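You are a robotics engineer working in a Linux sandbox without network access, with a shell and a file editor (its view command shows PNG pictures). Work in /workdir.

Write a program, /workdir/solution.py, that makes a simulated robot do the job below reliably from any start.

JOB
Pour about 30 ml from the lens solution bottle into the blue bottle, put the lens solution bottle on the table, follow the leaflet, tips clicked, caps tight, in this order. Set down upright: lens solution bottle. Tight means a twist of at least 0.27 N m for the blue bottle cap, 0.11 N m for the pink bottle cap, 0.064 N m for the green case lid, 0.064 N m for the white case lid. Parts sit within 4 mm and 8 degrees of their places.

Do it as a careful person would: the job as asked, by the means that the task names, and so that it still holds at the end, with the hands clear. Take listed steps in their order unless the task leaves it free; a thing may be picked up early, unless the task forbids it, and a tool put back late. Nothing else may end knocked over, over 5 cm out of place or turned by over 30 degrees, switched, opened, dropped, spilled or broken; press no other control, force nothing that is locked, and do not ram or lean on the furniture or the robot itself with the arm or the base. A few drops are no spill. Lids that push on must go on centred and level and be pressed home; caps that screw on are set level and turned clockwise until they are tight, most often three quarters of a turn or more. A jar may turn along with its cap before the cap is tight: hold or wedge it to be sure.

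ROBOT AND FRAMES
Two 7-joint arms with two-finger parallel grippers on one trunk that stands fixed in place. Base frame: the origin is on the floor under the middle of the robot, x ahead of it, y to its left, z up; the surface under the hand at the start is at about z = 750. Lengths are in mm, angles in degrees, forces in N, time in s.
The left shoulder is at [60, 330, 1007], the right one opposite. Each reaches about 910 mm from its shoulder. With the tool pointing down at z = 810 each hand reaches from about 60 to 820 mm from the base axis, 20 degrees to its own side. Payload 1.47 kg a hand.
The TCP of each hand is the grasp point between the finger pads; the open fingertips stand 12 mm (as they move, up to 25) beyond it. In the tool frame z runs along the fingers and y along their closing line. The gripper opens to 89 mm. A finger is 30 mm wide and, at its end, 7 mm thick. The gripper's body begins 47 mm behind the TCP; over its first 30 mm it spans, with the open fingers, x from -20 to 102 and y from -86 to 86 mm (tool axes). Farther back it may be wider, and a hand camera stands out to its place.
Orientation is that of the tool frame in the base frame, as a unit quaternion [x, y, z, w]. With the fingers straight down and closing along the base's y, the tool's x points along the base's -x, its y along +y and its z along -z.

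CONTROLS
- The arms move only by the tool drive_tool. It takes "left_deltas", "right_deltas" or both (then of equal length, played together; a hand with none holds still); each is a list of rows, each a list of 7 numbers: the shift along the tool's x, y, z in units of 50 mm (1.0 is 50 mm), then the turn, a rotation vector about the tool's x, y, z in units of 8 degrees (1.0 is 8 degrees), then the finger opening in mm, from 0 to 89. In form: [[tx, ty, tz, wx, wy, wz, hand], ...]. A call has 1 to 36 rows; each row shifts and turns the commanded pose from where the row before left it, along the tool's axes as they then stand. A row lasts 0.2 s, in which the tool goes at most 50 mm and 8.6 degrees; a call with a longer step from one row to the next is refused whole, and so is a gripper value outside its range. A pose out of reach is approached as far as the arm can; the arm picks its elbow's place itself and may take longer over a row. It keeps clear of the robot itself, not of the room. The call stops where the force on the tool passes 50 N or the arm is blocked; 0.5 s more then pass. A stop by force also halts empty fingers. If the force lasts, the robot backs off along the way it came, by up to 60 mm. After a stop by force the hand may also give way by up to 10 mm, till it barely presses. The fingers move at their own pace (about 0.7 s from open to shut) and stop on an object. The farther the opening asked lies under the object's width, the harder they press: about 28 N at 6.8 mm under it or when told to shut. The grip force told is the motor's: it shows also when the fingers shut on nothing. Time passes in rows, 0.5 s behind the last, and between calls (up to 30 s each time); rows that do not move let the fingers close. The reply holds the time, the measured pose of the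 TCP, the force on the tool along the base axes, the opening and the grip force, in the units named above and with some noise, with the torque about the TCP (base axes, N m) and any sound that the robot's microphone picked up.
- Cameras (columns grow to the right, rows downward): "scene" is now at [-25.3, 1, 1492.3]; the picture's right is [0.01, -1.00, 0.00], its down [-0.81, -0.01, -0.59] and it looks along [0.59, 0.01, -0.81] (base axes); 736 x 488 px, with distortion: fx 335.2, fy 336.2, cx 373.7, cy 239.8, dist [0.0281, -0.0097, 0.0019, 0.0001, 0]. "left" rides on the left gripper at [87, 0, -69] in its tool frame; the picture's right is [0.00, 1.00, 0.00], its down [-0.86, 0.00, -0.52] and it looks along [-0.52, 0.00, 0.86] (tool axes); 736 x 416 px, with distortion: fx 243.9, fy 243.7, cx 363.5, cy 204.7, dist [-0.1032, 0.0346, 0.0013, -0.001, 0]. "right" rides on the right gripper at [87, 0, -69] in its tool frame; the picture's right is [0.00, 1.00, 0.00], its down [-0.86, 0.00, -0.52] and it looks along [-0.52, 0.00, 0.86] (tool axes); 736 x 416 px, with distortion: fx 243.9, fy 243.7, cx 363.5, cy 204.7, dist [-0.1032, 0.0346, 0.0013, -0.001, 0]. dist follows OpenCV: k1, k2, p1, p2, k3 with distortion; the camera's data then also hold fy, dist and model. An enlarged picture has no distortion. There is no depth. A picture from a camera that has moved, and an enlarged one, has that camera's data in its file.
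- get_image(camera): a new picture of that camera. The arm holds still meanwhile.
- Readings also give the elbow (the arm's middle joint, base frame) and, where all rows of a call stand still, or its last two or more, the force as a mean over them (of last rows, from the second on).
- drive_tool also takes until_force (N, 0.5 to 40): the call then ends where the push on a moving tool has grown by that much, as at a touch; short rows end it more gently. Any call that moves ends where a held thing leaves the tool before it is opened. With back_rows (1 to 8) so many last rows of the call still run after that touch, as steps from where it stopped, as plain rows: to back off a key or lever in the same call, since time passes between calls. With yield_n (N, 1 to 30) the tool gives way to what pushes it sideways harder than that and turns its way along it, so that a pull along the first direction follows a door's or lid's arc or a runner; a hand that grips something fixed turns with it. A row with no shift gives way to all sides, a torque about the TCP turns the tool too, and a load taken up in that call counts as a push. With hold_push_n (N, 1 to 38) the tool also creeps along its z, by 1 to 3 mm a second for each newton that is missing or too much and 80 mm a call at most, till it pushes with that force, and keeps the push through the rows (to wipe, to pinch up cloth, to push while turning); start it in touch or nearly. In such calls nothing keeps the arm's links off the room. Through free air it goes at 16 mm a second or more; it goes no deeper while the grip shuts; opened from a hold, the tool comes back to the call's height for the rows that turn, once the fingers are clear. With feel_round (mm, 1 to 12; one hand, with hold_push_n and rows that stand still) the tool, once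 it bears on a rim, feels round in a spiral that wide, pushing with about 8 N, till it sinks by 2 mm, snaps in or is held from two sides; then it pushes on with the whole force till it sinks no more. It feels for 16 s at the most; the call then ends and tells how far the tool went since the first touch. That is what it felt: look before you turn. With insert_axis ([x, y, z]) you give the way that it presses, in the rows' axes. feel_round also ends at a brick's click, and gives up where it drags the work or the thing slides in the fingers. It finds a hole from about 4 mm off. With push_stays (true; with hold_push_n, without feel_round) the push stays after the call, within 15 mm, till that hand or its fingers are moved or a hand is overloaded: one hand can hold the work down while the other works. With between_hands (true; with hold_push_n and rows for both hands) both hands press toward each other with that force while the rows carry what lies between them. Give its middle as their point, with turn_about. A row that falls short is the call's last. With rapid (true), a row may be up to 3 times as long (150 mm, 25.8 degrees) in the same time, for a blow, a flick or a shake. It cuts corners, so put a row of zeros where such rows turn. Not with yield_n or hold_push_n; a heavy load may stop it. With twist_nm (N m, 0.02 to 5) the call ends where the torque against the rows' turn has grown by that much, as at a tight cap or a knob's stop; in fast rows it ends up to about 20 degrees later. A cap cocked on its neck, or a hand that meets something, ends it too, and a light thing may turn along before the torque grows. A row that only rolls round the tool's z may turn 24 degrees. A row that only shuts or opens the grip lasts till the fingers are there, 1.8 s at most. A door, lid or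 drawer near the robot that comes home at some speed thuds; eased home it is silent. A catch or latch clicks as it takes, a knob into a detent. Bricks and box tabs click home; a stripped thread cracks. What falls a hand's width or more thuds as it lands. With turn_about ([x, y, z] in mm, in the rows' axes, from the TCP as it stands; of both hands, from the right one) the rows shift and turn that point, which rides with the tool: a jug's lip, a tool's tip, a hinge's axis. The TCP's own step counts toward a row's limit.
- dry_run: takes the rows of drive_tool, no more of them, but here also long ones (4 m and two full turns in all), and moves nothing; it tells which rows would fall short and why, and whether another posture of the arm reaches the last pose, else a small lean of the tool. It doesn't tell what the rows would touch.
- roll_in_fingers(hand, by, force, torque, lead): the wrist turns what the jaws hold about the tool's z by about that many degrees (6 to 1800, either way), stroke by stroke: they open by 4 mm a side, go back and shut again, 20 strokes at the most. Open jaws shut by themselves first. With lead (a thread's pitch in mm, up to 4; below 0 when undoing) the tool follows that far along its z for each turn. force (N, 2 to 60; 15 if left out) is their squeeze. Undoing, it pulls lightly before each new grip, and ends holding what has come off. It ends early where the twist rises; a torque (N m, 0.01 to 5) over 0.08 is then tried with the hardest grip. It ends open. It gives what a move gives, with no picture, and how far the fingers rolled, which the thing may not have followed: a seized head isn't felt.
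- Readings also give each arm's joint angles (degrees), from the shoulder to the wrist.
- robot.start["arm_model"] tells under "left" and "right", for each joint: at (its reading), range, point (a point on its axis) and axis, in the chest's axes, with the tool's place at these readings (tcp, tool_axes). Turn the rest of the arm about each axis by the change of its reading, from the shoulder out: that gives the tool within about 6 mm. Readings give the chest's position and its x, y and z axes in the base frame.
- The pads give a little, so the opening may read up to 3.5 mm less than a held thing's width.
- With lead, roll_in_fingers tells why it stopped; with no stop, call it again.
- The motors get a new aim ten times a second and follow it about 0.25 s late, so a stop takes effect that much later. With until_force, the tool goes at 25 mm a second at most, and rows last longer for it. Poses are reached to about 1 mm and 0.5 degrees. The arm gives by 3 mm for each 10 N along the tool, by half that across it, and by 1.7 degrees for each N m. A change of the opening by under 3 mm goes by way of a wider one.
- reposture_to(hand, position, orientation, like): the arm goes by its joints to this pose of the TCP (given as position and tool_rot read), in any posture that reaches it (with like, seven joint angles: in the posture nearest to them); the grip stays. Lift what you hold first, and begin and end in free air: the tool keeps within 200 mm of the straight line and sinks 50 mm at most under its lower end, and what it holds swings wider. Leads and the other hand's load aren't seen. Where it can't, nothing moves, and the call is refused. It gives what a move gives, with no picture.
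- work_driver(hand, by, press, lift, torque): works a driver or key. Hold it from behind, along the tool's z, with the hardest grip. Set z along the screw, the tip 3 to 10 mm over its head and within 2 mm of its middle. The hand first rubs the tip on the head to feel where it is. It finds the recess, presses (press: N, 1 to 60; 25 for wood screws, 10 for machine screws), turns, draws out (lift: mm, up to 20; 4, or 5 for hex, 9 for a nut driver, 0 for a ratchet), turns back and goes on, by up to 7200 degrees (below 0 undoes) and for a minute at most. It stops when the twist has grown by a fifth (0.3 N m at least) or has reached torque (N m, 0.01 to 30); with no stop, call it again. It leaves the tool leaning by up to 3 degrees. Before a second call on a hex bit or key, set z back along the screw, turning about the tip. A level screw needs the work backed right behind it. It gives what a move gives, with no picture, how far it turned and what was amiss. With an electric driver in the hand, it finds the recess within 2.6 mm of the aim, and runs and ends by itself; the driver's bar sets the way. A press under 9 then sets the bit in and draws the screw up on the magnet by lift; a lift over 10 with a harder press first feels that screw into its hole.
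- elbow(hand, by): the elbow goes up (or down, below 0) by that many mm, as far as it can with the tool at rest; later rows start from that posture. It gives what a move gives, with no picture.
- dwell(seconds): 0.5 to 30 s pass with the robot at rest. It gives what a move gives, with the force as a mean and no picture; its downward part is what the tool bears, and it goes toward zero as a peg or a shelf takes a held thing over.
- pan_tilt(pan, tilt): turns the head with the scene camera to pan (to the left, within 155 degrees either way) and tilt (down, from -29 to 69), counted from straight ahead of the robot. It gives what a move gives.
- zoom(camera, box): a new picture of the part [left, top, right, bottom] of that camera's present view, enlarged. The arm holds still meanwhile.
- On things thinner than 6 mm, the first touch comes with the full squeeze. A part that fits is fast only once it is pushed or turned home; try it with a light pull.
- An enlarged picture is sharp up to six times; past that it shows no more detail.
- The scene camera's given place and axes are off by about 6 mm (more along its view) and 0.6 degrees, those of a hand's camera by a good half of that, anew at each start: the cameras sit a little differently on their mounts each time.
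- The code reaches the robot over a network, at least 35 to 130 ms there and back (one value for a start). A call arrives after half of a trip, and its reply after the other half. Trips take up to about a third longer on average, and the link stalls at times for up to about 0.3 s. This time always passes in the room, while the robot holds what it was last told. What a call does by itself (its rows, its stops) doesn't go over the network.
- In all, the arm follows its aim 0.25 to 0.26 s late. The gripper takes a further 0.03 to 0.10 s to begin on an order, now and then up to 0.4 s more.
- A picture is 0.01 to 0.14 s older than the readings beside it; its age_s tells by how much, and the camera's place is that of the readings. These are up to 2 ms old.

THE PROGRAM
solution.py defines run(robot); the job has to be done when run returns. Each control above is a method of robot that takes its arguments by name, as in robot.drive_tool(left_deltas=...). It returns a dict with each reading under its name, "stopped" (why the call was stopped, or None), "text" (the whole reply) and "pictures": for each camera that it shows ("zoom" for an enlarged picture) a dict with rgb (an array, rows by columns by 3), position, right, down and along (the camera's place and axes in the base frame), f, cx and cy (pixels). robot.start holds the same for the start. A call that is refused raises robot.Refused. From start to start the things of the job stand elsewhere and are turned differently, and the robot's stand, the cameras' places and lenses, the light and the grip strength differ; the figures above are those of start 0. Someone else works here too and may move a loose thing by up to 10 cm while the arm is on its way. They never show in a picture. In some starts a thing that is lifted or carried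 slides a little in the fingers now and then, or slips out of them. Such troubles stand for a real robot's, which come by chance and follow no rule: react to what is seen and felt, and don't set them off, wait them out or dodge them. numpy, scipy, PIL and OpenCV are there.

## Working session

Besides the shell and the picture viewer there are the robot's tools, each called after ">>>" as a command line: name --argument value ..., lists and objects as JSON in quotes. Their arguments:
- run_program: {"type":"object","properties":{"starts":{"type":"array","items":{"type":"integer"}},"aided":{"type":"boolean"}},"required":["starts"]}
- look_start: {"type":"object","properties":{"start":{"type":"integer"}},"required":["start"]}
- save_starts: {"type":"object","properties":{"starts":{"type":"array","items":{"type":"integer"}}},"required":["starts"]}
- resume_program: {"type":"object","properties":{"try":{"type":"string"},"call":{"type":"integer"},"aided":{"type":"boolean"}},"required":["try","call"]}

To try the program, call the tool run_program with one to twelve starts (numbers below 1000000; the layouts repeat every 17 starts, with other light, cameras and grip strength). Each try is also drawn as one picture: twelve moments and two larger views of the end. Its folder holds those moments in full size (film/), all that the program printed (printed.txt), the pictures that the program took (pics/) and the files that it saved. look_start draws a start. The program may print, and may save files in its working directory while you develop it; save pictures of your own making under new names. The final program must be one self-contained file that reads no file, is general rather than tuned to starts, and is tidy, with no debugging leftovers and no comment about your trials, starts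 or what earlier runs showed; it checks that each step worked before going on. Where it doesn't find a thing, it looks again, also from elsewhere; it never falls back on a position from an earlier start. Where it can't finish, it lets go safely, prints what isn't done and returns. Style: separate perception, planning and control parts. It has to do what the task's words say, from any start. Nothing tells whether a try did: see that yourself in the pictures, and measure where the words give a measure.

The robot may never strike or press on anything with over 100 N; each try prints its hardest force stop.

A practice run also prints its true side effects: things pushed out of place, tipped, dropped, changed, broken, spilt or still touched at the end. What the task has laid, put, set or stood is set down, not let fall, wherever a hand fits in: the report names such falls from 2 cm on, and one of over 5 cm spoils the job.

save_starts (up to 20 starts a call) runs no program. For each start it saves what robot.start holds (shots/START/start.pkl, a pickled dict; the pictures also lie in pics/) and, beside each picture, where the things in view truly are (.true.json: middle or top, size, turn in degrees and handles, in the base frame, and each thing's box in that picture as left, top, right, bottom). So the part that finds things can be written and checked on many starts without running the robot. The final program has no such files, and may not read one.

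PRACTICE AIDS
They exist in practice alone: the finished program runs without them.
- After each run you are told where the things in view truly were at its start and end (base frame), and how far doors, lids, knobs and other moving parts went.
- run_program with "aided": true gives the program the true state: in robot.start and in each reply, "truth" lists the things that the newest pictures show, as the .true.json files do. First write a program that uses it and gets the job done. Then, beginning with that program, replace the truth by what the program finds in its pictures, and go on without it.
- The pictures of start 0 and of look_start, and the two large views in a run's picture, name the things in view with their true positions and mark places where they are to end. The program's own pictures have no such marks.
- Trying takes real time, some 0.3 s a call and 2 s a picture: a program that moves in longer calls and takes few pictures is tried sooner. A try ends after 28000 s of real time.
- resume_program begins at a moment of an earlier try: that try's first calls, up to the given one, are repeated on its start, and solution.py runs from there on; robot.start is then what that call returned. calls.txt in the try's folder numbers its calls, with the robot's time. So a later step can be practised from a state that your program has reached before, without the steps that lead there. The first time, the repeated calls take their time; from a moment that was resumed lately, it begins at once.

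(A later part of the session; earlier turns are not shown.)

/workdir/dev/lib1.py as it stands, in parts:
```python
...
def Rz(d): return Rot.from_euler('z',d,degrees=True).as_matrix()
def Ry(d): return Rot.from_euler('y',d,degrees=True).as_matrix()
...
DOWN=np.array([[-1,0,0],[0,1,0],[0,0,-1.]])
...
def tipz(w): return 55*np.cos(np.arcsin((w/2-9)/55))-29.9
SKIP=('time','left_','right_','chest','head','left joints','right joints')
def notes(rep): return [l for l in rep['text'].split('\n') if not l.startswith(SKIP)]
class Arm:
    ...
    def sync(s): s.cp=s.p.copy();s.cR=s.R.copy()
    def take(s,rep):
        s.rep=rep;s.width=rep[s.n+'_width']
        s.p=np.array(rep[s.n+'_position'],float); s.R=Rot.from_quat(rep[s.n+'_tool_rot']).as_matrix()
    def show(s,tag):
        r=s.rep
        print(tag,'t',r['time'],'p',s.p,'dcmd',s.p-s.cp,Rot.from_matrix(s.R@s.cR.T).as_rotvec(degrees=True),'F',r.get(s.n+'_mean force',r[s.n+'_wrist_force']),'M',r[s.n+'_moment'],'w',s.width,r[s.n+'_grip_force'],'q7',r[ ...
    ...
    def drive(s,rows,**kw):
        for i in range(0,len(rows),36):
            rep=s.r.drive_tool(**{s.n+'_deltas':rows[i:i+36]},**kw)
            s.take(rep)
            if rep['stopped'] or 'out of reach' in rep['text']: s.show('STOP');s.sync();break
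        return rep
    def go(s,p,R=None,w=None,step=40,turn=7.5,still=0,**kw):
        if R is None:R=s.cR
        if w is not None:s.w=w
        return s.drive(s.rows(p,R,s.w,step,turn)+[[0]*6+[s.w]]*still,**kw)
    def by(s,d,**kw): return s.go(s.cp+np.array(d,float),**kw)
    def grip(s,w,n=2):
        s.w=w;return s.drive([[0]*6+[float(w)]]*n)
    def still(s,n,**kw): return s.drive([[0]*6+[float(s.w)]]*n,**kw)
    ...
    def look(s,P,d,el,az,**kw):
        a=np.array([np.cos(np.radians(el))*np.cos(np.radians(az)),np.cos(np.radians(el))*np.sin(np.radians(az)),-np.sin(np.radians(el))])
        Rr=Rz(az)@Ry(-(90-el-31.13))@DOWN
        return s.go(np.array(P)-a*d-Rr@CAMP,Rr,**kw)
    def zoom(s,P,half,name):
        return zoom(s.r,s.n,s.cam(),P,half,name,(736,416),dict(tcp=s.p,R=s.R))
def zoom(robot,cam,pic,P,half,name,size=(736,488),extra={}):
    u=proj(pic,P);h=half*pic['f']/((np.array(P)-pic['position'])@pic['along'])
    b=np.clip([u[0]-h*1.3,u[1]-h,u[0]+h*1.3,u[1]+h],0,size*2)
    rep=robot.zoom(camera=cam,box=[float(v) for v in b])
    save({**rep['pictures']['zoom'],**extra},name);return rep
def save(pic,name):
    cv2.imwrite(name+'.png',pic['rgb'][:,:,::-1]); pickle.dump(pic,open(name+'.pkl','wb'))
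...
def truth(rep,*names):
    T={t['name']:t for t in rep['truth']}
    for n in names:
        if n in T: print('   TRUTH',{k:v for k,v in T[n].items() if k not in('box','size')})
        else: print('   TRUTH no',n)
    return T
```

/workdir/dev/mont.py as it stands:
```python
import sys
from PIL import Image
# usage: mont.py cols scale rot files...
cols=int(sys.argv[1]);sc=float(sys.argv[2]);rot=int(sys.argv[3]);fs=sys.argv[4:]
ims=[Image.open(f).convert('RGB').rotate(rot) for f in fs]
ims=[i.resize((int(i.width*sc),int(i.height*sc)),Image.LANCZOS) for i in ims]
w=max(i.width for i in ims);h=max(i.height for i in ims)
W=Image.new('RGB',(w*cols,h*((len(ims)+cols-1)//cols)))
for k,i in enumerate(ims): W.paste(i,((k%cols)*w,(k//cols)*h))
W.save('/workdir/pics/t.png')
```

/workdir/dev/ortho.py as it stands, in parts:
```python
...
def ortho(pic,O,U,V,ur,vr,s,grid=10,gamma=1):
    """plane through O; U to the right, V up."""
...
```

View /workdir/pics/t.png

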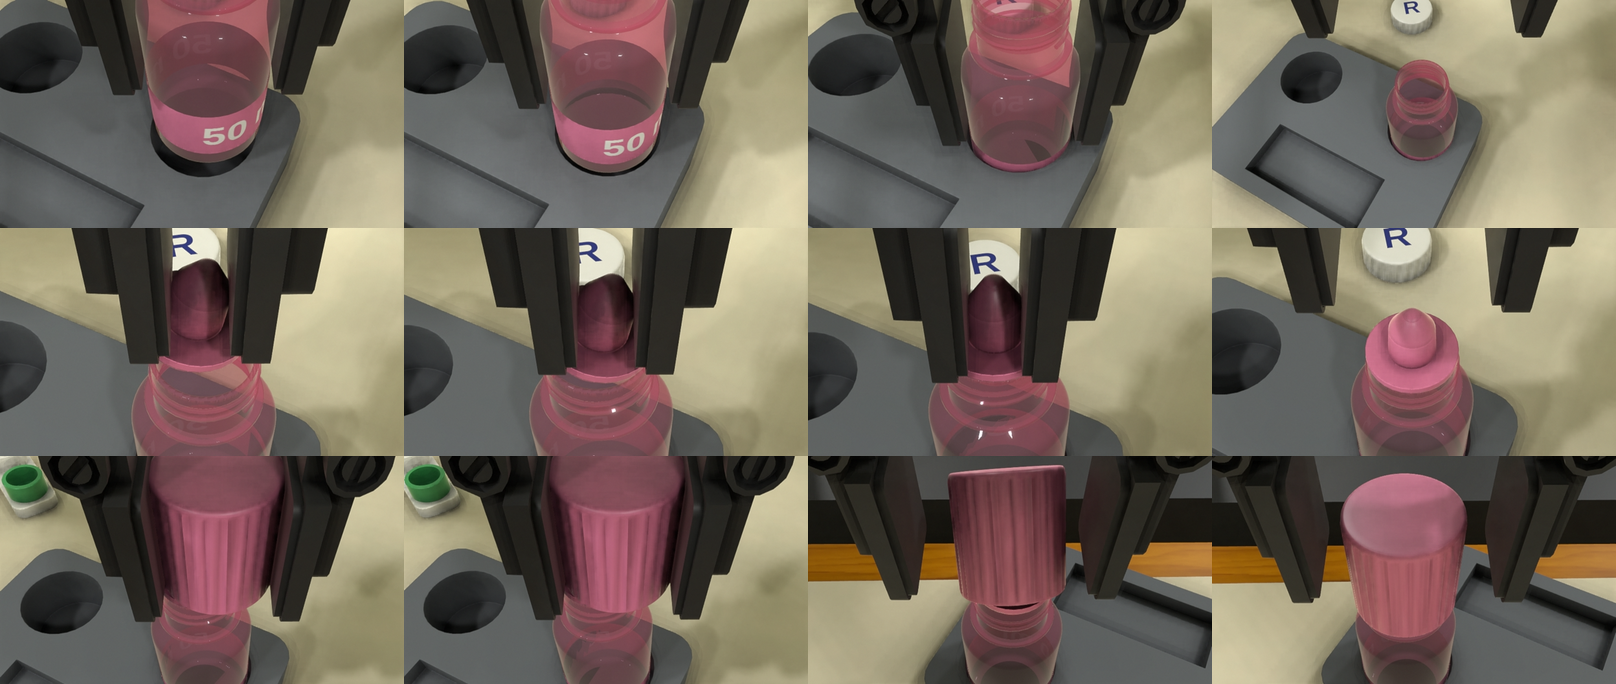

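```bash
cd /workdir; tail -16 runs/009_start6/calls.txt; python3 - <<'E'
s=open('dev/lib1.py').read()
s=s.replace("s.show('STOP');s.sync();break","s.sync();break\n        if kw.get('hold_push_n') is None and np.linalg.norm(s.p-s.cp)>3.5 and np.linalg.norm(rep[s.n+'_wrist_force'])<3: print('resync',s.p-s.cp);s.sync()")
s=s.replace("{k:v for k,v in T[n].items() if k not in('box','size')}","*[v for k,v in T[n].items() if k not in('box','size')]")
s=s.replace("def notes(rep): return [l for l","def notes(rep): return [l.replace('the commanded pose','cp').replace('the force on the tool changed by as much as was asked','until').replace(\"now lies on the row's line, as far along as the tool got\",'online') for l")
open('dev/lib1.py','w').write(s)
E
cat dev/lib1.py > solution.py; cat >> solution.py <<'E'
def run(robot):
    rep=robot.dwell(seconds=.5)
    robot.start=rep
    L=Arm(robot,'left');A=Arm(robot,'right')
    T=truth(robot.get_image(camera='scene'),'pink bottle','pink bottle cap','travel caddy')
    c=np.array(T['pink bottle']['centre'])
    def W(z): return np.array([*c[:2],z])
    def tr(n): return truth(A.zoom(W(830),45,n),'pink bottle cap','pink bottle')
    A.go(W(838+tipz(32)),w=45);A.grip(0);A.show('grip')
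    A.go(A.cp,A.cR@Rz(-60));A.show('back');tr('a0')
    A.still(4,hold_push_n=25);A.show('push')
    for k in range(14):
        if A.rep['right_joint angles'][6]>140:
            A.grip(45);A.sync();A.go(W(838+tipz(32)),A.cR@Rz(-170));A.grip(0);A.show('regrip');A.still(4,hold_push_n=25)
        A.drive([[0,0,0,0,0,1,0.]]*5,hold_push_n=25,twist_nm=0.5);A.show('turn');tr('a%d'%(k+1))
E
```

```text
34 44.4 s zoom
35 46.1 s drive_tool
36 47.5 s drive_tool
37 49.2 s drive_tool
38 50.5 s drive_tool
39 52.8 s drive_tool
40 53.5 s drive_tool
41 53.6 s zoom
42 54.8 s drive_tool
43 54.8 s zoom
44 63.7 s roll_in_fingers
45 63.7 s zoom
46 81.0 s roll_in_fingers
47 81.1 s zoom
48 98.2 s roll_in_fingers
49 98.4 s zoom
```

>>> resume_program --try "009_start6" --call 48 --aided true

```text
start 6: the program ran to its end; ended at 155 s after 47 calls; force stops 0; side effects: set pink cap is still touched; picture: runs/010_start6/film.png
truly, at the start (base frame, mm): lens solution bottle middle [385.0, 372.0, 828.0], turned -132.0 degrees; blue bottle middle [511.0, 87.0, 796.0], turned 46.0 degrees; table top [665.0, 80.0, 750.0], turned -90.0 degrees; travel caddy middle [317.0, -65.0, 772.0], turned -118.0 degrees; pink bottle middle [496.0, -308.0, 796.0], turned -132.0 degrees; twin case middle [479.0, 17.0, 767.0], turned 34.0 degrees; blue dropper tip middle [285.0, 215.0, 770.0], turned 165.0 degrees; blue bottle cap middle [515.0, 146.0, 775.0], turned 18.0 degrees; pink dropper tip middle [505.0, -194.0, 770.0], turned 8.0 degrees; pink bottle cap middle [332.0, -276.0, 775.0], turned 1.0 degrees; green case lid middle [332.0, 249.0, 764.0], turned -67.0 degrees; white case lid middle [424.0, -104.0, 764.0], turned -80.0 degrees; cream work board middle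 [415.0, -55.0, 754.0], turned -89.0 degrees; lens solution bottle flip lid middle [523.0, 446.0, 771.0], turned to -0.0 degrees (shut 0.0, open 150.0); lens solution bottle cap middle [523.0, 445.0, 759.0], turned -72.0 degrees; leaflet middle [715.0, -70.0, 883.0], turned -94.0 degrees
truly, at the end (base frame, mm): lens solution bottle middle [385.0, 372.0, 828.0], turned -132.0 degrees; blue bottle middle [511.0, 87.0, 796.0], turned 46.0 degrees; table top [665.0, 80.0, 750.0], turned -90.0 degrees; travel caddy middle [317.0, -70.0, 772.0], turned -119.0 degrees; pink bottle middle [320.0, -114.0, 800.0], turned -80.0 degrees; twin case middle [479.0, 17.0, 767.0], turned 34.0 degrees; blue dropper tip middle [285.0, 215.0, 770.0], turned 165.0 degrees; blue bottle cap middle [516.0, 146.0, 775.0], turned 18.0 degrees; pink dropper tip middle [320.0, -114.0, 843.0], turned 62.0 degrees; pink bottle cap middle [320.0, -114.0, 842.0], turned 93.0 degrees; green case lid middle [332.0, 249.0, 764.0], turned -67.0 degrees; white case lid middle [424.0, -104.0, 764.0], turned -80.0 degrees; cream work board middle [415.0, -55.0, 754.0], turned -89.0 degrees; leaflet middle [715.0, -70.0, 883.0], turned -94.0 degrees; lens solution bottle flip lid middle [523.0, 446.0, 771.0], turned to -0.0 degrees (shut 0.0, open 150.0)
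truly, parts that move: lens solution bottle flip lid turns from 0 (shut) to 150 (open) degrees: -0 at the start, -0 to -0 on the way, -0 at the end
0, 843.0] -15.0 1 [825.0, 861.0]
   TRUTH pink bottle [322.0, -113.0, 800.0] 0.0 1 [761.0, 838.0]
turn t 125.9 p [ 321.5 -109.9  849.8] dcmd [ 4.8  4.4 -1.7] [   0.64   -0.7  -119.87] F [-0.3, 2.5, 23.4] M [-0.15, 0.06, 0.02] w 32.4 27.7 q7 117.7 []
   TRUTH pink bottle cap [322.0, -115.0, 843.0] -55.0 1 [825.0, 860.0]
   TRUTH pink bottle [322.0, -114.0, 800.0] 0.0 1 [761.0, 838.0]
turn t 127.5 p [ 323.  -110.8  849.4] dcmd [ 6.3  3.5 -2.1] [   0.33   -0.89 -160.  ] F [3.6, -0.3, 24.7] M [-0.19, -0.03, 0.04] w 32.4 28.2 q7 155.5 []
   TRUTH pink bottle cap [320.0, -115.0, 842.0] -95.0 1 [825.0, 860.0]
   TRUTH pink bottle [321.0, -114.0, 800.0] -1.0 1 [761.0, 838.0]
resync [ 6.2  3.5 -2.5]
resync [ -5.5   -3.2  -12.45]
regrip t 135.7 p [ 314.6 -117.2  850.2] dcmd [0.1 0.  0. ] [-0.   -0.   -0.11] F [0.05, 0.02, 0.02] M [0.01, 0.01, -0.03] w 31.9 27.9 q7 -5.5 []
turn t 138.6 p [ 316.3 -112.8  849.3] dcmd [ 1.8  4.4 -0.9] [  0.23  -0.43 -39.85] F [-8.0, -0.1, 24.7] M [-0.05, 0.14, -0.01] w 31.9 27.9 q7 32.7 []
   TRUTH pink bottle cap [324.0, -113.0, 842.0] -134.0 2 [824.0, 860.0]
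   TRUTH pink bottle [323.0, -113.0, 800.0] 0.0 2 [761.0, 838.0]
turn t 140.3 p [ 317.7 -110.3  848.8] dcmd [ 3.2  6.9 -1.4] [  0.37  -0.22 -79.76] F [-7.5, 5.3, 25.0] M [0.12, 0.17, 0.08] w 31.9 28.0 q7 70.7 []
   TRUTH pink bottle cap [324.0, -115.0, 842.0] -174.0 2 [824.0, 860.0]
   TRUTH pink bottle [323.0, -114.0, 800.0] -1.0 2 [761.0, 838.0]
turn t 141.9 p [ 320.1 -109.6  849. ] dcmd [ 5.6  7.6 -1.2] [   0.89   -0.4  -119.49] F [-1.3, 6.4, 24.2] M [0.03, 0.04, 0.1] w 31.9 27.9 q7 108.5 []
   TRUTH pink bottle cap [321.0, -117.0, 842.0] 147.0 2 [824.0, 860.0]
   TRUTH pink bottle [322.0, -115.0, 800.0] -26.0 2 [761.0, 839.0]
turn t 143.5 p [ 322.6 -110.2  849.2] dcmd [ 8.1  7.  -1. ] [   1.31   -0.17 -159.52] F [3.5, 4.2, 24.9] M [-0.02, -0.06, 0.08] w 31.9 27.8 q7 145.9 []
   TRUTH pink bottle cap [319.0, -117.0, 842.0] 107.0 3 [823.0, 860.0]
   TRUTH pink bottle [320.0, -115.0, 800.0] -66.0 3 [761.0, 839.0]
resync [ 8.3  7.1 -1.4]
resync [ -7.5   -6.9  -13.55]
regrip t 151.6 p [ 312.6 -120.9  849.1] dcmd [0.1 0.  0. ] [0. 0. 0.] F [0.05, -0.12, 0.14] M [0.03, 0.0, 0.03] w 32.2 28.3 q7 -14.8 []
turn t 154.5 p [ 311.8 -115.9  848.4] dcmd [-0.7  5.  -0.7] [  0.52  -0.04 -39.33] F [-11.0, 2.0, 24.0] M [0.21, 0.31, 0.06] w 32.2 27.9 q7 22.6 []
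   TRUTH pink bottle cap [320.0, -114.0, 842.0] 93.0 1 [824.0, 859.0]
   TRUTH pink bottle [320.0, -114.0, 800.0] -80.0 1 [761.0, 838.0]
```

```bash
cd /workdir; head -36 runs/010_start6/printed.txt | cut -c1-250
```

```text
   TRUTH pink bottle [320.0, -114.0, 800.0] -55.0 0 [762.0, 838.0]
   TRUTH pink bottle cap [320.0, -114.0, 846.0] -155.0 0 [829.0, 863.0]
   TRUTH travel caddy [318.0, -70.0, 772.0] -117.0 0 [758.0, 786.0]
grip t 99.4 p [ 320.  -113.6  862.3] dcmd [ 0.    0.4  -0.35] [0. 0. 0.] F [-0.02, -0.27, 0.21] M [0.01, -0.01, 0.0] w 31.9 28.2 q7 31.0 []
back t 101.5 p [ 320.5 -113.9  862.4] dcmd [ 0.5   0.1  -0.25] [ 0.11 -0.03 -0.07] F [-0.6, -0.3, 0.0] M [0.02, -0.02, 0.01] w 31.9 27.5 q7 -25.7 []
   TRUTH pink bottle cap [321.0, -114.0, 846.0] -95.0 0 [829.0, 863.0]
   TRUTH pink bottle [321.0, -114.0, 800.0] 5.0 0 [762.0, 838.0]
push t 103.0 p [ 322.2 -112.2  861.7] dcmd [ 2.2   1.8  -0.95] [-0.14 -0.05 -0.22] F [-3.75, -4.04, 19.44] M [-0.3, 0.31, 0.01] w 31.9 28.0 q7 -25.2 []
turn t 104.5 p [ 322.3 -112.3  861.4] dcmd [ 2.3   1.7  -1.25] [ -0.28  -0.27 -39.96] F [-5.1, -5.3, 25.3] M [-0.24, 0.35, 0.04] w 31.9 27.3 q7 12.8 []
   TRUTH pink bottle cap [323.0, -112.0, 845.0] -135.0 1 [827.0, 862.0]
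   TRUTH pink bottle [322.0, -113.0, 800.0] 5.0 1 [761.0, 838.0]
turn t 106.2 p [ 322.4 -112.3  861. ] dcmd [ 2.4   1.7  -1.65] [ -0.25  -0.37 -80.05] F [-4.8, -5.0, 25.2] M [-0.32, 0.32, 0.0] w 31.9 27.9 q7 50.8 []
   TRUTH pink bottle cap [323.0, -113.0, 845.0] -175.0 1 [827.0, 862.0]
   TRUTH pink bottle [322.0, -113.0, 799.0] 4.0 1 [761.0, 838.0]
turn t 107.8 p [ 322.4 -112.3  860.7] dcmd [ 2.4   1.7  -1.95] [  -0.58   -0.65 -119.91] F [-3.9, -4.4, 24.5] M [-0.25, 0.27, 0.01] w 31.9 28.0 q7 88.6 []
   TRUTH pink bottle cap [323.0, -113.0, 844.0] 145.0 1 [827.0, 862.0]
   TRUTH pink bottle [322.0, -113.0, 800.0] 3.0 1 [761.0, 838.0]
turn t 109.5 p [ 322.7 -112.5  860.6] dcmd [ 2.7   1.5  -2.05] [  -0.83   -0.7  -160.04] F [-3.1, -3.6, 24.2] M [-0.28, 0.23, 0.0] w 31.9 27.9 q7 125.8 []
   TRUTH pink bottle cap [322.0, -113.0, 844.0] 105.0 0 [826.0, 861.0]
   TRUTH pink bottle [322.0, -113.0, 799.0] 2.0 0 [761.0, 838.0]
turn t 111.1 p [ 322.8 -112.4  860.2] dcmd [ 2.8   1.6  -2.45] [  1.14   0.89 160.07] F [-3.3, -3.7, 24.7] M [-0.3, 0.27, 0.02] w 31.9 27.9 q7 162.4 []
   TRUTH pink bottle cap [322.0, -113.0, 844.0] 65.0 0 [826.0, 861.0]
   TRUTH pink bottle [322.0, -113.0, 799.0] 2.0 0 [761.0, 838.0]
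resync [ -3.3   -0.3  -11.15]
regrip t 119.7 p [ 316.8 -114.   851.8] dcmd [0.1 0.3 0.3] [0. 0. 0.] F [-0.14, 0.18, -0.12] M [0.03, -0.02, 0.01] w 32.4 27.8 q7 4.0 []
turn t 122.6 p [ 318.7 -111.9  850.7] dcmd [ 2.   2.4 -0.8] [  0.09  -0.3  -39.99] F [-6.1, 0.0, 23.1] M [-0.11, 0.18, 0.0] w 32.4 27.5 q7 42.0 []
   TRUTH pink bottle cap [323.0, -113.0, 843.0] 25.0 1 [826.0, 861.0]
   TRUTH pink bottle [323.0, -113.0, 800.0] 1.0 1 [761.0, 838.0]
turn t 124.3 p [ 319.8 -110.3  850.3] dcmd [ 3.1  4.  -1.2] [  0.16  -0.57 -79.7 ] F [-4.1, 2.5, 23.9] M [-0.07, 0.16, -0.01] w 32.4 27.4 q7 80.0 []
   TRUTH pink bottle cap [323.0, -114.0, 843.0] -15.0 1 [825.0, 861.0]
   TRUTH pink bottle [322.0, -113.0, 800.0] 0.0 1 [761.0, 838.0]
turn t 125.9 p [ 321.5 -109.9  849.8] dcmd [ 4.8  4.4 -1.7] [   0.64   -0.7  -119.87] F [-0.3, 2.5, 23.4] M [-0.15, 0.06, 0.02] w 32.4 27.7 q7 117.7 []
   TRUTH pink bottle cap [322.0, -115.0, 843.0] -55.0 1 [825.0, 860.0]
   TRUTH pink bottle [322.0, -114.0, 800.0] 0.0 1 [761.0, 838.0]
turn t 127.5 p [ 323.  -110.8  849.4] dcmd [ 6.3  3.5 -2.1] [   0.33   -0.89 -160.  ] F [3.6, -0.3, 24.7] M [-0.19, -0.03, 0.04] w 32.4 28.2 q7 155.5 []
   TRUTH pink bottle cap [320.0, -115.0, 842.0] -95.0 1 [825.0, 860.0]
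```

```bash
cd /workdir
cat dev/lib1.py > solution.py; cat >> solution.py <<'E'
def run(robot):
    L=Arm(robot,'left');A=Arm(robot,'right')
    T=truth(robot.start,'lens solution bottle','blue bottle')
    S=np.array([*T['lens solution bottle']['centre'][:2],750.]);B=np.array([*T['blue bottle']['centre'][:2],834.])
    az=-80;pitch=20;gz=72;d=6
    Rg=Rz(az)@Ry(-(90-pitch))@DOWN
    G=S+[0,0,gz]-Rg[:,2]*d
    def q(): print('   q',L.rep['left_joint angles'],L.rep['left_elbow'])
    L.go(G-Rg[:,2]*90+[0,0,170],Rg);L.show('pre');q()
    L.go(G-Rg[:,2]*90);L.show('pre');q()
    L.zoom(S+[0,0,80],90,'pre')
    L.go(G,step=15);L.show('at');q()
    L.grip(0);L.show('grip')
    save(robot.get_image(camera='left')['pictures']['left'],'held')
    lipT=L.R.T@(S+[0,0,157]+Rz(az)@[10,0,0]-L.p); upT=L.R.T@Z
    L.by([0,0,60],step=15);rep=robot.dwell(seconds=10);L.take(rep);L.show('lifted')
    truth(robot.get_image(camera='left'),'lens solution bottle')
    az2=-60
    def pose(t,h,back=3):
        R=Rz(az2)@Ry(t)@Ry(-(90-pitch))@DOWN
        return B+[0,0,h]-Rz(az2)@[back,0,0]-R@lipT,R
    L.go(*pose(0,150,60),step=20);L.show('t0');q()
    L.go(*pose(40,90,20),step=20,turn=3);L.show('t40');q()
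    L.go(*pose(66,35),step=20,turn=3);L.show('t66');q()
    A.look(B+[0,0,-20],260,25,35);A.show('A');print(A.rep['right_joint angles'])
    A.zoom(B+[0,0,-10],80,'v66')
    for t in (70,73,75,76,77,78,79,80,81,82,83):
        L.go(*pose(t,max(8,8+(76-t)*3)),step=5,turn=1);L.show('t%d'%t)
        rep=A.zoom(B+[0,0,-25],55,'v%d'%t);truth(rep,'lens solution bottle','blue bottle')
        rep=robot.dwell(seconds=5);L.take(rep);L.show('dw')
        A.zoom(B+[0,0,-25],55,'w%d'%t)
    q();save(robot.get_image(camera='left')['pictures']['left'],'pouring')
    L.go(*pose(66,35),step=20,turn=3);L.show('t66')
    L.go(*pose(40,90,20),step=20,turn=3)
    L.go(*pose(0,150,60),step=20,turn=3)
    L.go(G+[0,0,60],Rg,step=20);rep=robot.dwell(seconds=10);L.take(rep);L.show('lifted')
    L.go(G+[0,0,8],step=15);L.by([0,0,-15],step=1,until_force=3);L.show('set')
    L.grip(89);L.go(G-Rg[:,2]*90);A.zoom(B+[0,0,-35],45,'end')
E
```

```text
(no output)
```

>>> run_program --starts '[6]' --aided true

```text
start 6: the program ran to its end; ended at 127 s after 69 calls; force stops 0; side effects: none; picture: runs/011_start6/film.png
truly, at the start (base frame, mm): lens solution bottle middle [385.0, 372.0, 828.0], turned -132.0 degrees; blue bottle middle [511.0, 87.0, 796.0], turned 46.0 degrees; table top [665.0, 80.0, 750.0], turned -90.0 degrees; travel caddy middle [317.0, -65.0, 772.0], turned -118.0 degrees; pink bottle middle [496.0, -308.0, 796.0], turned -132.0 degrees; twin case middle [479.0, 17.0, 767.0], turned 34.0 degrees; blue dropper tip middle [285.0, 215.0, 770.0], turned 165.0 degrees; blue bottle cap middle [515.0, 146.0, 775.0], turned 18.0 degrees; pink dropper tip middle [505.0, -194.0, 770.0], turned 8.0 degrees; pink bottle cap middle [332.0, -276.0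, 775.0], turned 1.0 degrees; green case lid middle [332.0, 249.0, 764.0], turned -67.0 degrees; white case lid middle [424.0, -104.0, 764.0], turned -80.0 degrees; cream work board middle [415.0, -55.0, 754.0], turned -89.0 degrees; lens solution bottle flip lid middle [523.0, 446.0, 771.0], turned to -0.0 degrees (shut 0.0, open 150.0); lens solution bottle cap middle [523.0, 445.0, 759.0], turned -72.0 degrees; leaflet middle [715.0, -70.0, 883.0], turned -94.0 degrees
truly, at the end (base frame, mm): lens solution bottle middle [385.0, 372.0, 828.0], turned -132.0 degrees; blue bottle middle [511.0, 87.0, 796.0], turned 46.0 degrees; table top [665.0, 80.0, 750.0], turned -90.0 degrees; travel caddy middle [317.0, -65.0, 772.0], turned -118.0 degrees; pink bottle middle [496.0, -308.0, 796.0], turned -132.0 degrees; twin case middle [479.0, 17.0, 767.0], turned 34.0 degrees; blue dropper tip middle [285.0, 215.0, 770.0], turned 165.0 degrees; blue bottle cap middle [515.0, 146.0, 775.0], turned 18.0 degrees; pink dropper tip middle [505.0, -194.0, 770.0], turned 8.0 degrees; pink bottle cap middle [332.0, -276.0, 775.0], turned 1.0 degrees; green case lid middle [332.0, 249.0, 764.0], turned -67.0 degrees; white case lid middle [424.0, -104.0, 764.0], turned -80.0 degrees; cream work board middle [415.0, -55.0, 754.0], turned -89.0 degrees; leaflet middle [715.0, -70.0, 883.0], turned -94.0 degrees; lens solution bottle flip lid middle [523.0, 446.0, 771.0], turned to -0.0 degrees (shut 0.0, open 150.0); lens solution bottle cap middle [523.0, 445.0, 759.0], turned -72.0 degrees
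truly, parts that move: lens solution bottle flip lid turns from 0 (shut) to 150 (open) degrees: -0 at the start, -0 to -0 on the way, -0 at the end
 q7 -173.0 []
   TRUTH lens solution bottle [385.0, 372.0, 828.0] -132.0 0 [750.0, 907.0]
   TRUTH blue bottle [511.0, 87.0, 796.0] 46.0 0 [758.0, 834.0]
dw t 74.2 p [531.5 -19.5 945.8] dcmd [ 0.44 -0.9  -0.04] [-0.34 -0.33  0.17] F [0.02, -0.04, 0.04] M [0.01, -0.03, -0.01] w 0.2 22.7 q7 -173.0 []
t80 t 75.0 p [531.4 -21.  944.8] dcmd [-0.56 -0.84  0.8 ] [-0.79 -0.55  0.08] F [-0.1, -0.5, 0.0] M [0.04, -0.01, -0.03] w 0.2 22.4 q7 -171.9 []
   TRUTH lens solution bottle [385.0, 372.0, 828.0] -132.0 0 [750.0, 907.0]
   TRUTH blue bottle [511.0, 87.0, 796.0] 46.0 0 [758.0, 834.0]
dw t 80.7 p [531.3 -20.9 944.6] dcmd [-0.66 -0.74  0.6 ] [-0.79 -0.55  0.08] F [-0.02, 0.02, -0.03] M [-0.02, 0.02, -0.01] w 0.2 23.0 q7 -171.9 []
t81 t 81.7 p [532.9 -19.7 944.4] dcmd [0.06 1.99 2.27] [-1.65 -1.05  0.07] F [-0.2, 0.2, 1.3] M [0.01, -0.01, -0.02] w 0.2 23.0 q7 -171.6 []
   TRUTH lens solution bottle [385.0, 372.0, 828.0] -132.0 0 [750.0, 907.0]
   TRUTH blue bottle [511.0, 87.0, 796.0] 46.0 0 [758.0, 834.0]
dw t 87.4 p [533.  -19.6 944.3] dcmd [0.16 2.09 2.17] [-1.65 -1.05  0.07] F [0.06, -0.02, -0.13] M [0.03, 0.01, -0.02] w 0.2 22.7 q7 -171.6 []
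resync [0.7  6.29 2.87]
t82 t 88.4 p [534.4 -16.9 943.1] dcmd [0. 0. 0.] [0. 0. 0.] F [0.5, 0.1, 0.2] M [0.02, 0.01, 0.02] w 0.2 22.7 q7 -171.2 []
   TRUTH lens solution bottle [385.0, 372.0, 828.0] -132.0 0 [750.0, 907.0]
   TRUTH blue bottle [511.0, 87.0, 796.0] 46.0 0 [758.0, 834.0]
dw t 94.0 p [534.2 -17.1 943.3] dcmd [-0.2 -0.2  0.2] [-0.01  0.   -0.1 ] F [-0.01, -0.07, -0.03] M [0.0, 0.04, 0.0] w 0.2 22.7 q7 -171.3 []
resync [2.65 9.66 5.  ]
t83 t 95.7 p [537.2 -15.  943.3] dcmd [0. 0. 0.] [0. 0. 0.] F [0.2, 0.4, -0.6] M [0.03, -0.01, -0.02] w 0.2 22.5 q7 -172.0 []
   TRUTH lens solution bottle [385.0, 372.0, 828.0] -132.0 0 [750.0, 907.0]
   TRUTH blue bottle [511.0, 87.0, 796.0] 46.0 0 [758.0, 834.0]
dw t 101.3 p [537.1 -15.1 943.3] dcmd [-0.1 -0.1  0. ] [0. 0. 0.] F [0.07, -0.01, 0.06] M [0.0, -0.03, 0.0] w 0.2 22.5 q7 -172.0 []
   q [175.3, -64.1, -93.3, 70.3, -63.2, 105.1, -172.0] [326.4, 300.6, 1130.3]
t66 t 103.0 p [517.5   1.6 994. ] dcmd [-0.54 -2.34  0.32] [-0.04  0.05 -0.16] F [0.6, 0.4, 0.8] M [0.0, 0.0, 0.01] w 0.2 22.5 q7 -168.6 []
lifted t 119.8 p [ 414.8  179.4 1101.9] dcmd [0.1 0.1 0.1] [0. 0. 0.] F [-0.02, 0.06, -0.06] M [0.0, 0.02, 0.0] w 0.2 22.9 q7 -175.7 []
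set t 124.2 p [ 414.8  177.5 1086.5] dcmd [ 0.7 -2.6  1.7] [0.16 0.34 0.3 ] F [0.1, -0.4, -0.4] M [0.0, -0.01, 0.0] w 0.2 22.3 q7 -175.6 []
```

```bash
cd /workdir; head -24 runs/011_start6/printed.txt | cut -c1-350
```

```text
   TRUTH lens solution bottle [385.0, 372.0, 828.0] -132.0 0 [750.0, 907.0]
   TRUTH blue bottle [511.0, 87.0, 796.0] 46.0 0 [758.0, 834.0]
pre t 2.5 p [ 379.1  367.8 1062.3] dcmd [0. 0. 0.] [0. 0. 0.] F [-0.5, -0.3, 0.4] M [-0.01, -0.01, 0.0] w 88.6 0.0 q7 -175.3 ['left hand out of reach, approached as far as the arm can: row 9 (row 9: joint 2, 7 at its end (1 is at the shoulder); short by 17.0 mm and 7.0 degrees)']
   q [81.5, -115.8, -41.7, 138.4, -54.7, 100.3, -175.3] [51.5, 612.2, 915.8]
pre t 3.3 p [ 378.9  368.1 1061.1] dcmd [0. 0. 0.] [0. 0. 0.] F [-0.2, 0.1, -0.3] M [-0.03, 0.0, 0.02] w 88.6 0.0 q7 -175.3 ['left hand out of reach, approached as far as the arm can: row 1 (row 1: joint 2, 7 at its end (1 is at the shoulder); short by 39.0 mm and 0.0 degrees)']
   q [81.4, -115.8, -41.8, 138.5, -54.8, 100.4, -175.3] [53.3, 613.7, 913.3]
at t 4.1 p [ 378.8  367.6 1058.2] dcmd [0. 0. 0.] [0. 0. 0.] F [0.3, -0.8, -0.1] M [0.03, 0.01, 0.01] w 88.6 0.0 q7 -175.3 ['left hand out of reach, approached as far as the arm can: row 1 (row 1: joint 2, 7 at its end (1 is at the shoulder); short by 13.0 mm and 0.0 degrees)']
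   q [81.3, -115.8, -42.2, 138.7, -55.0, 100.6, -175.3] [51.7, 612.4, 912.5]
grip t 5.8 p [ 378.8  367.7 1058.2] dcmd [0.  0.1 0. ] [0. 0. 0.] F [-0.15, -0.16, -0.06] M [0.03, 0.0, 0.02] w 0.2 23.1 q7 -175.3 []
lifted t 17.8 p [ 380.8  365.5 1119.3] dcmd [ 2.  -2.1  1.1] [0. 0. 0.] F [0.0, -0.01, -0.02] M [0.0, 0.04, 0.01] w 0.2 22.8 q7 -173.2 []
   TRUTH lens solution bottle [385.0, 372.0, 828.0] -132.0 0 [750.0, 907.0]
t0 t 19.6 p [ 397.8  255.6 1113.2] dcmd [0. 0. 0.] [0. 0. 0.] F [0.6, -0.2, -0.4] M [0.0, -0.03, 0.0] w 0.2 22.5 q7 -175.4 ['left hand out of reach, approached as far as the arm can: row 6 (row 6: joint 2, 7 at its end (1 is at the shoulder); short by 9.0 mm and 2.0 degrees)']
   q [86.7, -115.5, -45.8, 148.6, -61.2, 75.3, -175.4] [79.5, 613.4, 910.9]
resync [3.56 4.22 1.45]
t40 t 22.4 p [ 481.8   77.1 1071.9] dcmd [0. 0. 0.] [0. 0. 0.] F [-0.3, -0.1, 0.7] M [-0.04, 0.02, -0.03] w 0.2 22.7 q7 -166.8 []
   q [122.9, -72.7, -59.4, 120.9, -65.1, 76.1, -166.8] [245.3, 535.8, 1118.8]
t66 t 24.8 p [517.3   1.9 993.1] dcmd [-0.74 -2.04 -0.58] [-0.17 -0.4   0.11] F [1.0, -0.1, -0.6] M [-0.01, 0.04, 0.0] w 0.2 22.3 q7 -169.1 []
   q [155.5, -59.6, -82.6, 91.8, -60.3, 91.2, -169.1] [308.6, 385.3, 1161.2]
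A t 26.9 p [410.5  17.  913.2] dcmd [ 1.85  1.67 -1.88] [0.01 0.08 0.07] F [0.5, 0.0, -0.1] M [-0.02, 0.02, -0.03] w 89.1 0.0 q7 -142.2 []
[35.1, -5.1, 6.7, 146.4, -32.1, 6.0, -142.2]
t70 t 28.4 p [521.8  -4.4 977.5] dcmd [-0.49 -0.98 -1.41] [-0.06 -0.1   0.16] F [-0.6, 0.6, 0.1] M [0.05, 0.0, 0.05] w 0.2 22.6 q7 -170.2 []
   TRUTH lens solution bottle [385.0, 372.0, 828.0] -132.0 0 [750.0, 907.0]
   TRUTH blue bottle [511.0, 87.0, 796.0] 46.0 0 [758.0, 834.0]
dw t 34.0 p [521.4  -4.8 977.7] dcmd [-0.89 -1.38 -1.21] [-0.11 -0.2  -0.  ] F [0.08, 0.07, -0.11] M [-0.03, -0.02, -0.01] w 0.2 22.9 q7 -170.2 []
```

```bash
cd /workdir; python3 - <<'E'
s=open('solution.py').read()
s=s.replace("Rg=Rz(az)@Ry(-(90-pitch))@DOWN","Rg=Rz(az)@Ry(-(90-pitch))@DOWN@Rz(180)")
s=s.replace("R=Rz(az2)@Ry(t)@Ry(-(90-pitch))@DOWN","R=Rz(az2)@Ry(t)@Ry(-(90-pitch))@DOWN@Rz(180)")
s=s.replace("    L.go(G-Rg[:,2]*90+[0,0,170],Rg);","""    L.go([430,400,1150],Rz(-100+180)@DOWN);q()
    cp,cR=L.cp,L.cR
    rows=L.rows(G-Rg[:,2]*90+[0,0,170],Rg,89,1000,200)+L.rows(G-Rg[:,2]*90,Rg,89,1000,200)+L.rows(G,Rg,89,1000,200)
    rep=robot.dry_run(left_deltas=rows);print({k:v for k,v in rep.items() if k!='truth'})
    L.cp,L.cR=cp,cR
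    rep=robot.dry_run(left_deltas=L.rows([1000,0,800],DOWN,89,1000,200));print({k:v for k,v in rep.items() if k!='truth'})
    L.cp,L.cR=cp,cR
    L.go(G-Rg[:,2]*90+[0,0,170],Rg);""")
s=s.replace("L.grip(0);L.show('grip')","L.grip(0);L.show('grip')\n    if L.width<50: return")
open('solution.py','w').write(s)
E
```

```text
(no output)
```

>>> run_program --starts '[6]' --aided true

```text
start 6: the program ran to its end; ended at 134 s after 72 calls; force stops 0; side effects: none; picture: runs/012_start6/film.png
truly, at the start (base frame, mm): lens solution bottle middle [385.0, 372.0, 828.0], turned -132.0 degrees; blue bottle middle [511.0, 87.0, 796.0], turned 46.0 degrees; table top [665.0, 80.0, 750.0], turned -90.0 degrees; travel caddy middle [317.0, -65.0, 772.0], turned -118.0 degrees; pink bottle middle [496.0, -308.0, 796.0], turned -132.0 degrees; twin case middle [479.0, 17.0, 767.0], turned 34.0 degrees; blue dropper tip middle [285.0, 215.0, 770.0], turned 165.0 degrees; blue bottle cap middle [515.0, 146.0, 775.0], turned 18.0 degrees; pink dropper tip middle [505.0, -194.0, 770.0], turned 8.0 degrees; pink bottle cap middle [332.0, -276.0, 775.0], turned 1.0 degrees; green case lid middle [332.0, 249.0, 764.0], turned -67.0 degrees; white case lid middle [424.0, -104.0, 764.0], turned -80.0 degrees; cream work board middle [415.0, -55.0, 754.0], turned -89.0 degrees; lens solution bottle flip lid middle [523.0, 446.0, 771.0], turned to -0.0 degrees (shut 0.0, open 150.0); lens solution bottle cap middle [523.0, 445.0, 759.0], turned -72.0 degrees; leaflet middle [715.0, -70.0, 883.0], turned -94.0 degrees
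truly, at the end (base frame, mm): lens solution bottle middle [386.0, 372.0, 828.0], turned -132.0 degrees; blue bottle middle [511.0, 87.0, 796.0], turned 46.0 degrees; table top [665.0, 80.0, 750.0], turned -90.0 degrees; travel caddy middle [317.0, -65.0, 772.0], turned -118.0 degrees; pink bottle middle [496.0, -308.0, 796.0], turned -132.0 degrees; twin case middle [479.0, 17.0, 767.0], turned 34.0 degrees; blue dropper tip middle [285.0, 215.0, 770.0], turned 165.0 degrees; blue bottle cap middle [515.0, 146.0, 775.0], turned 18.0 degrees; pink dropper tip middle [505.0, -194.0, 770.0], turned 8.0 degrees; pink bottle cap middle [332.0, -276.0, 775.0], turned 1.0 degrees; green case lid middle [332.0, 249.0, 764.0], turned -67.0 degrees; white case lid middle [424.0, -104.0, 764.0], turned -80.0 degrees; cream work board middle [415.0, -55.0, 754.0], turned -89.0 degrees; lens solution bottle flip lid middle [523.0, 446.0, 771.0], turned to -0.0 degrees (shut 0.0, open 150.0); lens solution bottle cap middle [523.0, 445.0, 759.0], turned -72.0 degrees; leaflet middle [715.0, -70.0, 883.0], turned -94.0 degrees
truly, parts that move: lens solution bottle flip lid turns from 0 (shut) to 150 (open) degrees: -0 at the start, -0 to -0 on the way, -0 at the end
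776.0, 898.0]
   TRUTH blue bottle [511.0, 87.0, 796.0] 46.0 0 [758.0, 834.0]
dw t 80.6 p [466.9 160.6 841.8] dcmd [-0.32 -1.52 -0.32] [-0.09  0.32  0.21] F [-0.04, -0.05, -3.07] M [-0.04, -0.02, 0.01] w 65.2 27.7 q7 -38.0 []
t80 t 81.5 p [465.9 160.3 843.2] dcmd [-1.33 -1.81 -0.38] [ 0.17 -0.05  0.17] F [-1.3, -0.2, -2.5] M [-0.03, 0.0, 0.0] w 65.2 28.3 q7 -36.9 []
   TRUTH lens solution bottle [468.0, 156.0, 838.0] -142.0 80 [779.0, 898.0]
   TRUTH blue bottle [511.0, 87.0, 796.0] 46.0 0 [758.0, 834.0]
dw t 87.2 p [466.  160.4 843.2] dcmd [-1.23 -1.71 -0.38] [0.07 0.01 0.18] F [-0.03, 0.08, -2.95] M [-0.06, -0.02, 0.01] w 65.2 27.7 q7 -37.0 []
t81 t 88.2 p [466.6 161.  844.3] dcmd [-0.65 -1.07 -0.75] [-0.15 -0.06  0.13] F [-0.5, 0.5, -3.2] M [0.0, -0.04, -0.01] w 65.2 27.7 q7 -37.0 []
   TRUTH lens solution bottle [469.0, 157.0, 839.0] -143.0 81 [780.0, 898.0]
   TRUTH blue bottle [511.0, 87.0, 796.0] 46.0 0 [758.0, 834.0]
dw t 93.8 p [466.5 161.2 844.1] dcmd [-0.75 -0.87 -0.95] [-0.24 -0.01  0.24] F [-0.04, -0.05, -2.85] M [-0.03, -0.01, -0.01] w 65.2 27.9 q7 -37.0 []
t82 t 94.9 p [466.8 161.4 846.2] dcmd [-0.48 -0.61 -0.31] [-0.07  0.36  0.2 ] F [-0.9, 0.9, -2.6] M [-0.03, -0.01, 0.0] w 65.2 28.0 q7 -36.8 []
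   TRUTH lens solution bottle [469.0, 157.0, 841.0] -144.0 82 [784.0, 898.0]
   TRUTH blue bottle [511.0, 87.0, 796.0] 46.0 0 [758.0, 834.0]
dw t 100.5 p [466.7 161.6 846.1] dcmd [-0.58 -0.41 -0.41] [-0.07  0.36  0.2 ] F [-0.02, 0.0, -2.74] M [-0.02, -0.05, 0.04] w 65.2 28.2 q7 -36.8 []
t83 t 101.3 p [465.4 160.3 847.6] dcmd [-1.93 -1.63 -0.38] [-0.12  0.22 -0.28] F [0.4, -0.6, -2.6] M [-0.03, -0.04, -0.02] w 65.2 27.3 q7 -36.5 []
   TRUTH lens solution bottle [468.0, 156.0, 843.0] -145.0 83 [786.0, 899.0]
   TRUTH blue bottle [511.0, 87.0, 796.0] 46.0 0 [758.0, 834.0]
dw t 107.0 p [465.7 160.3 847.7] dcmd [-1.63 -1.63 -0.28] [-0.12  0.22 -0.28] F [0.07, 0.17, -2.62] M [-0.04, -0.04, -0.03] w 65.2 28.3 q7 -36.5 []
   q [61.3, 14.1, -36.8, 122.3, 1.2, 57.0, -36.5] [140.7, 247.2, 1282.5]
t66 t 108.9 p [468.6 160.4 849.7] dcmd [ 0.32  0.12 -0.53] [0.23 0.3  0.09] F [0.4, 0.2, -1.7] M [-0.02, -0.01, 0.0] w 65.2 27.7 q7 -43.8 []
lifted t 128.3 p [384.7 376.7 884. ] dcmd [ 0.68 -0.85 -0.05] [-0.01  0.13 -0.19] F [0.02, -0.04, -2.43] M [0.02, 0.0, -0.01] w 65.2 27.9 q7 -138.7 []
set t 131.9 p [384.6 377.1 824.4] dcmd [0. 0. 0.] [0. 0. 0.] F [-0.7, -0.6, -0.6] M [-0.01, -0.03, -0.02] w 65.2 28.4 q7 -140.4 ['stopped in row 8 (left hand): until; cp online']
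```

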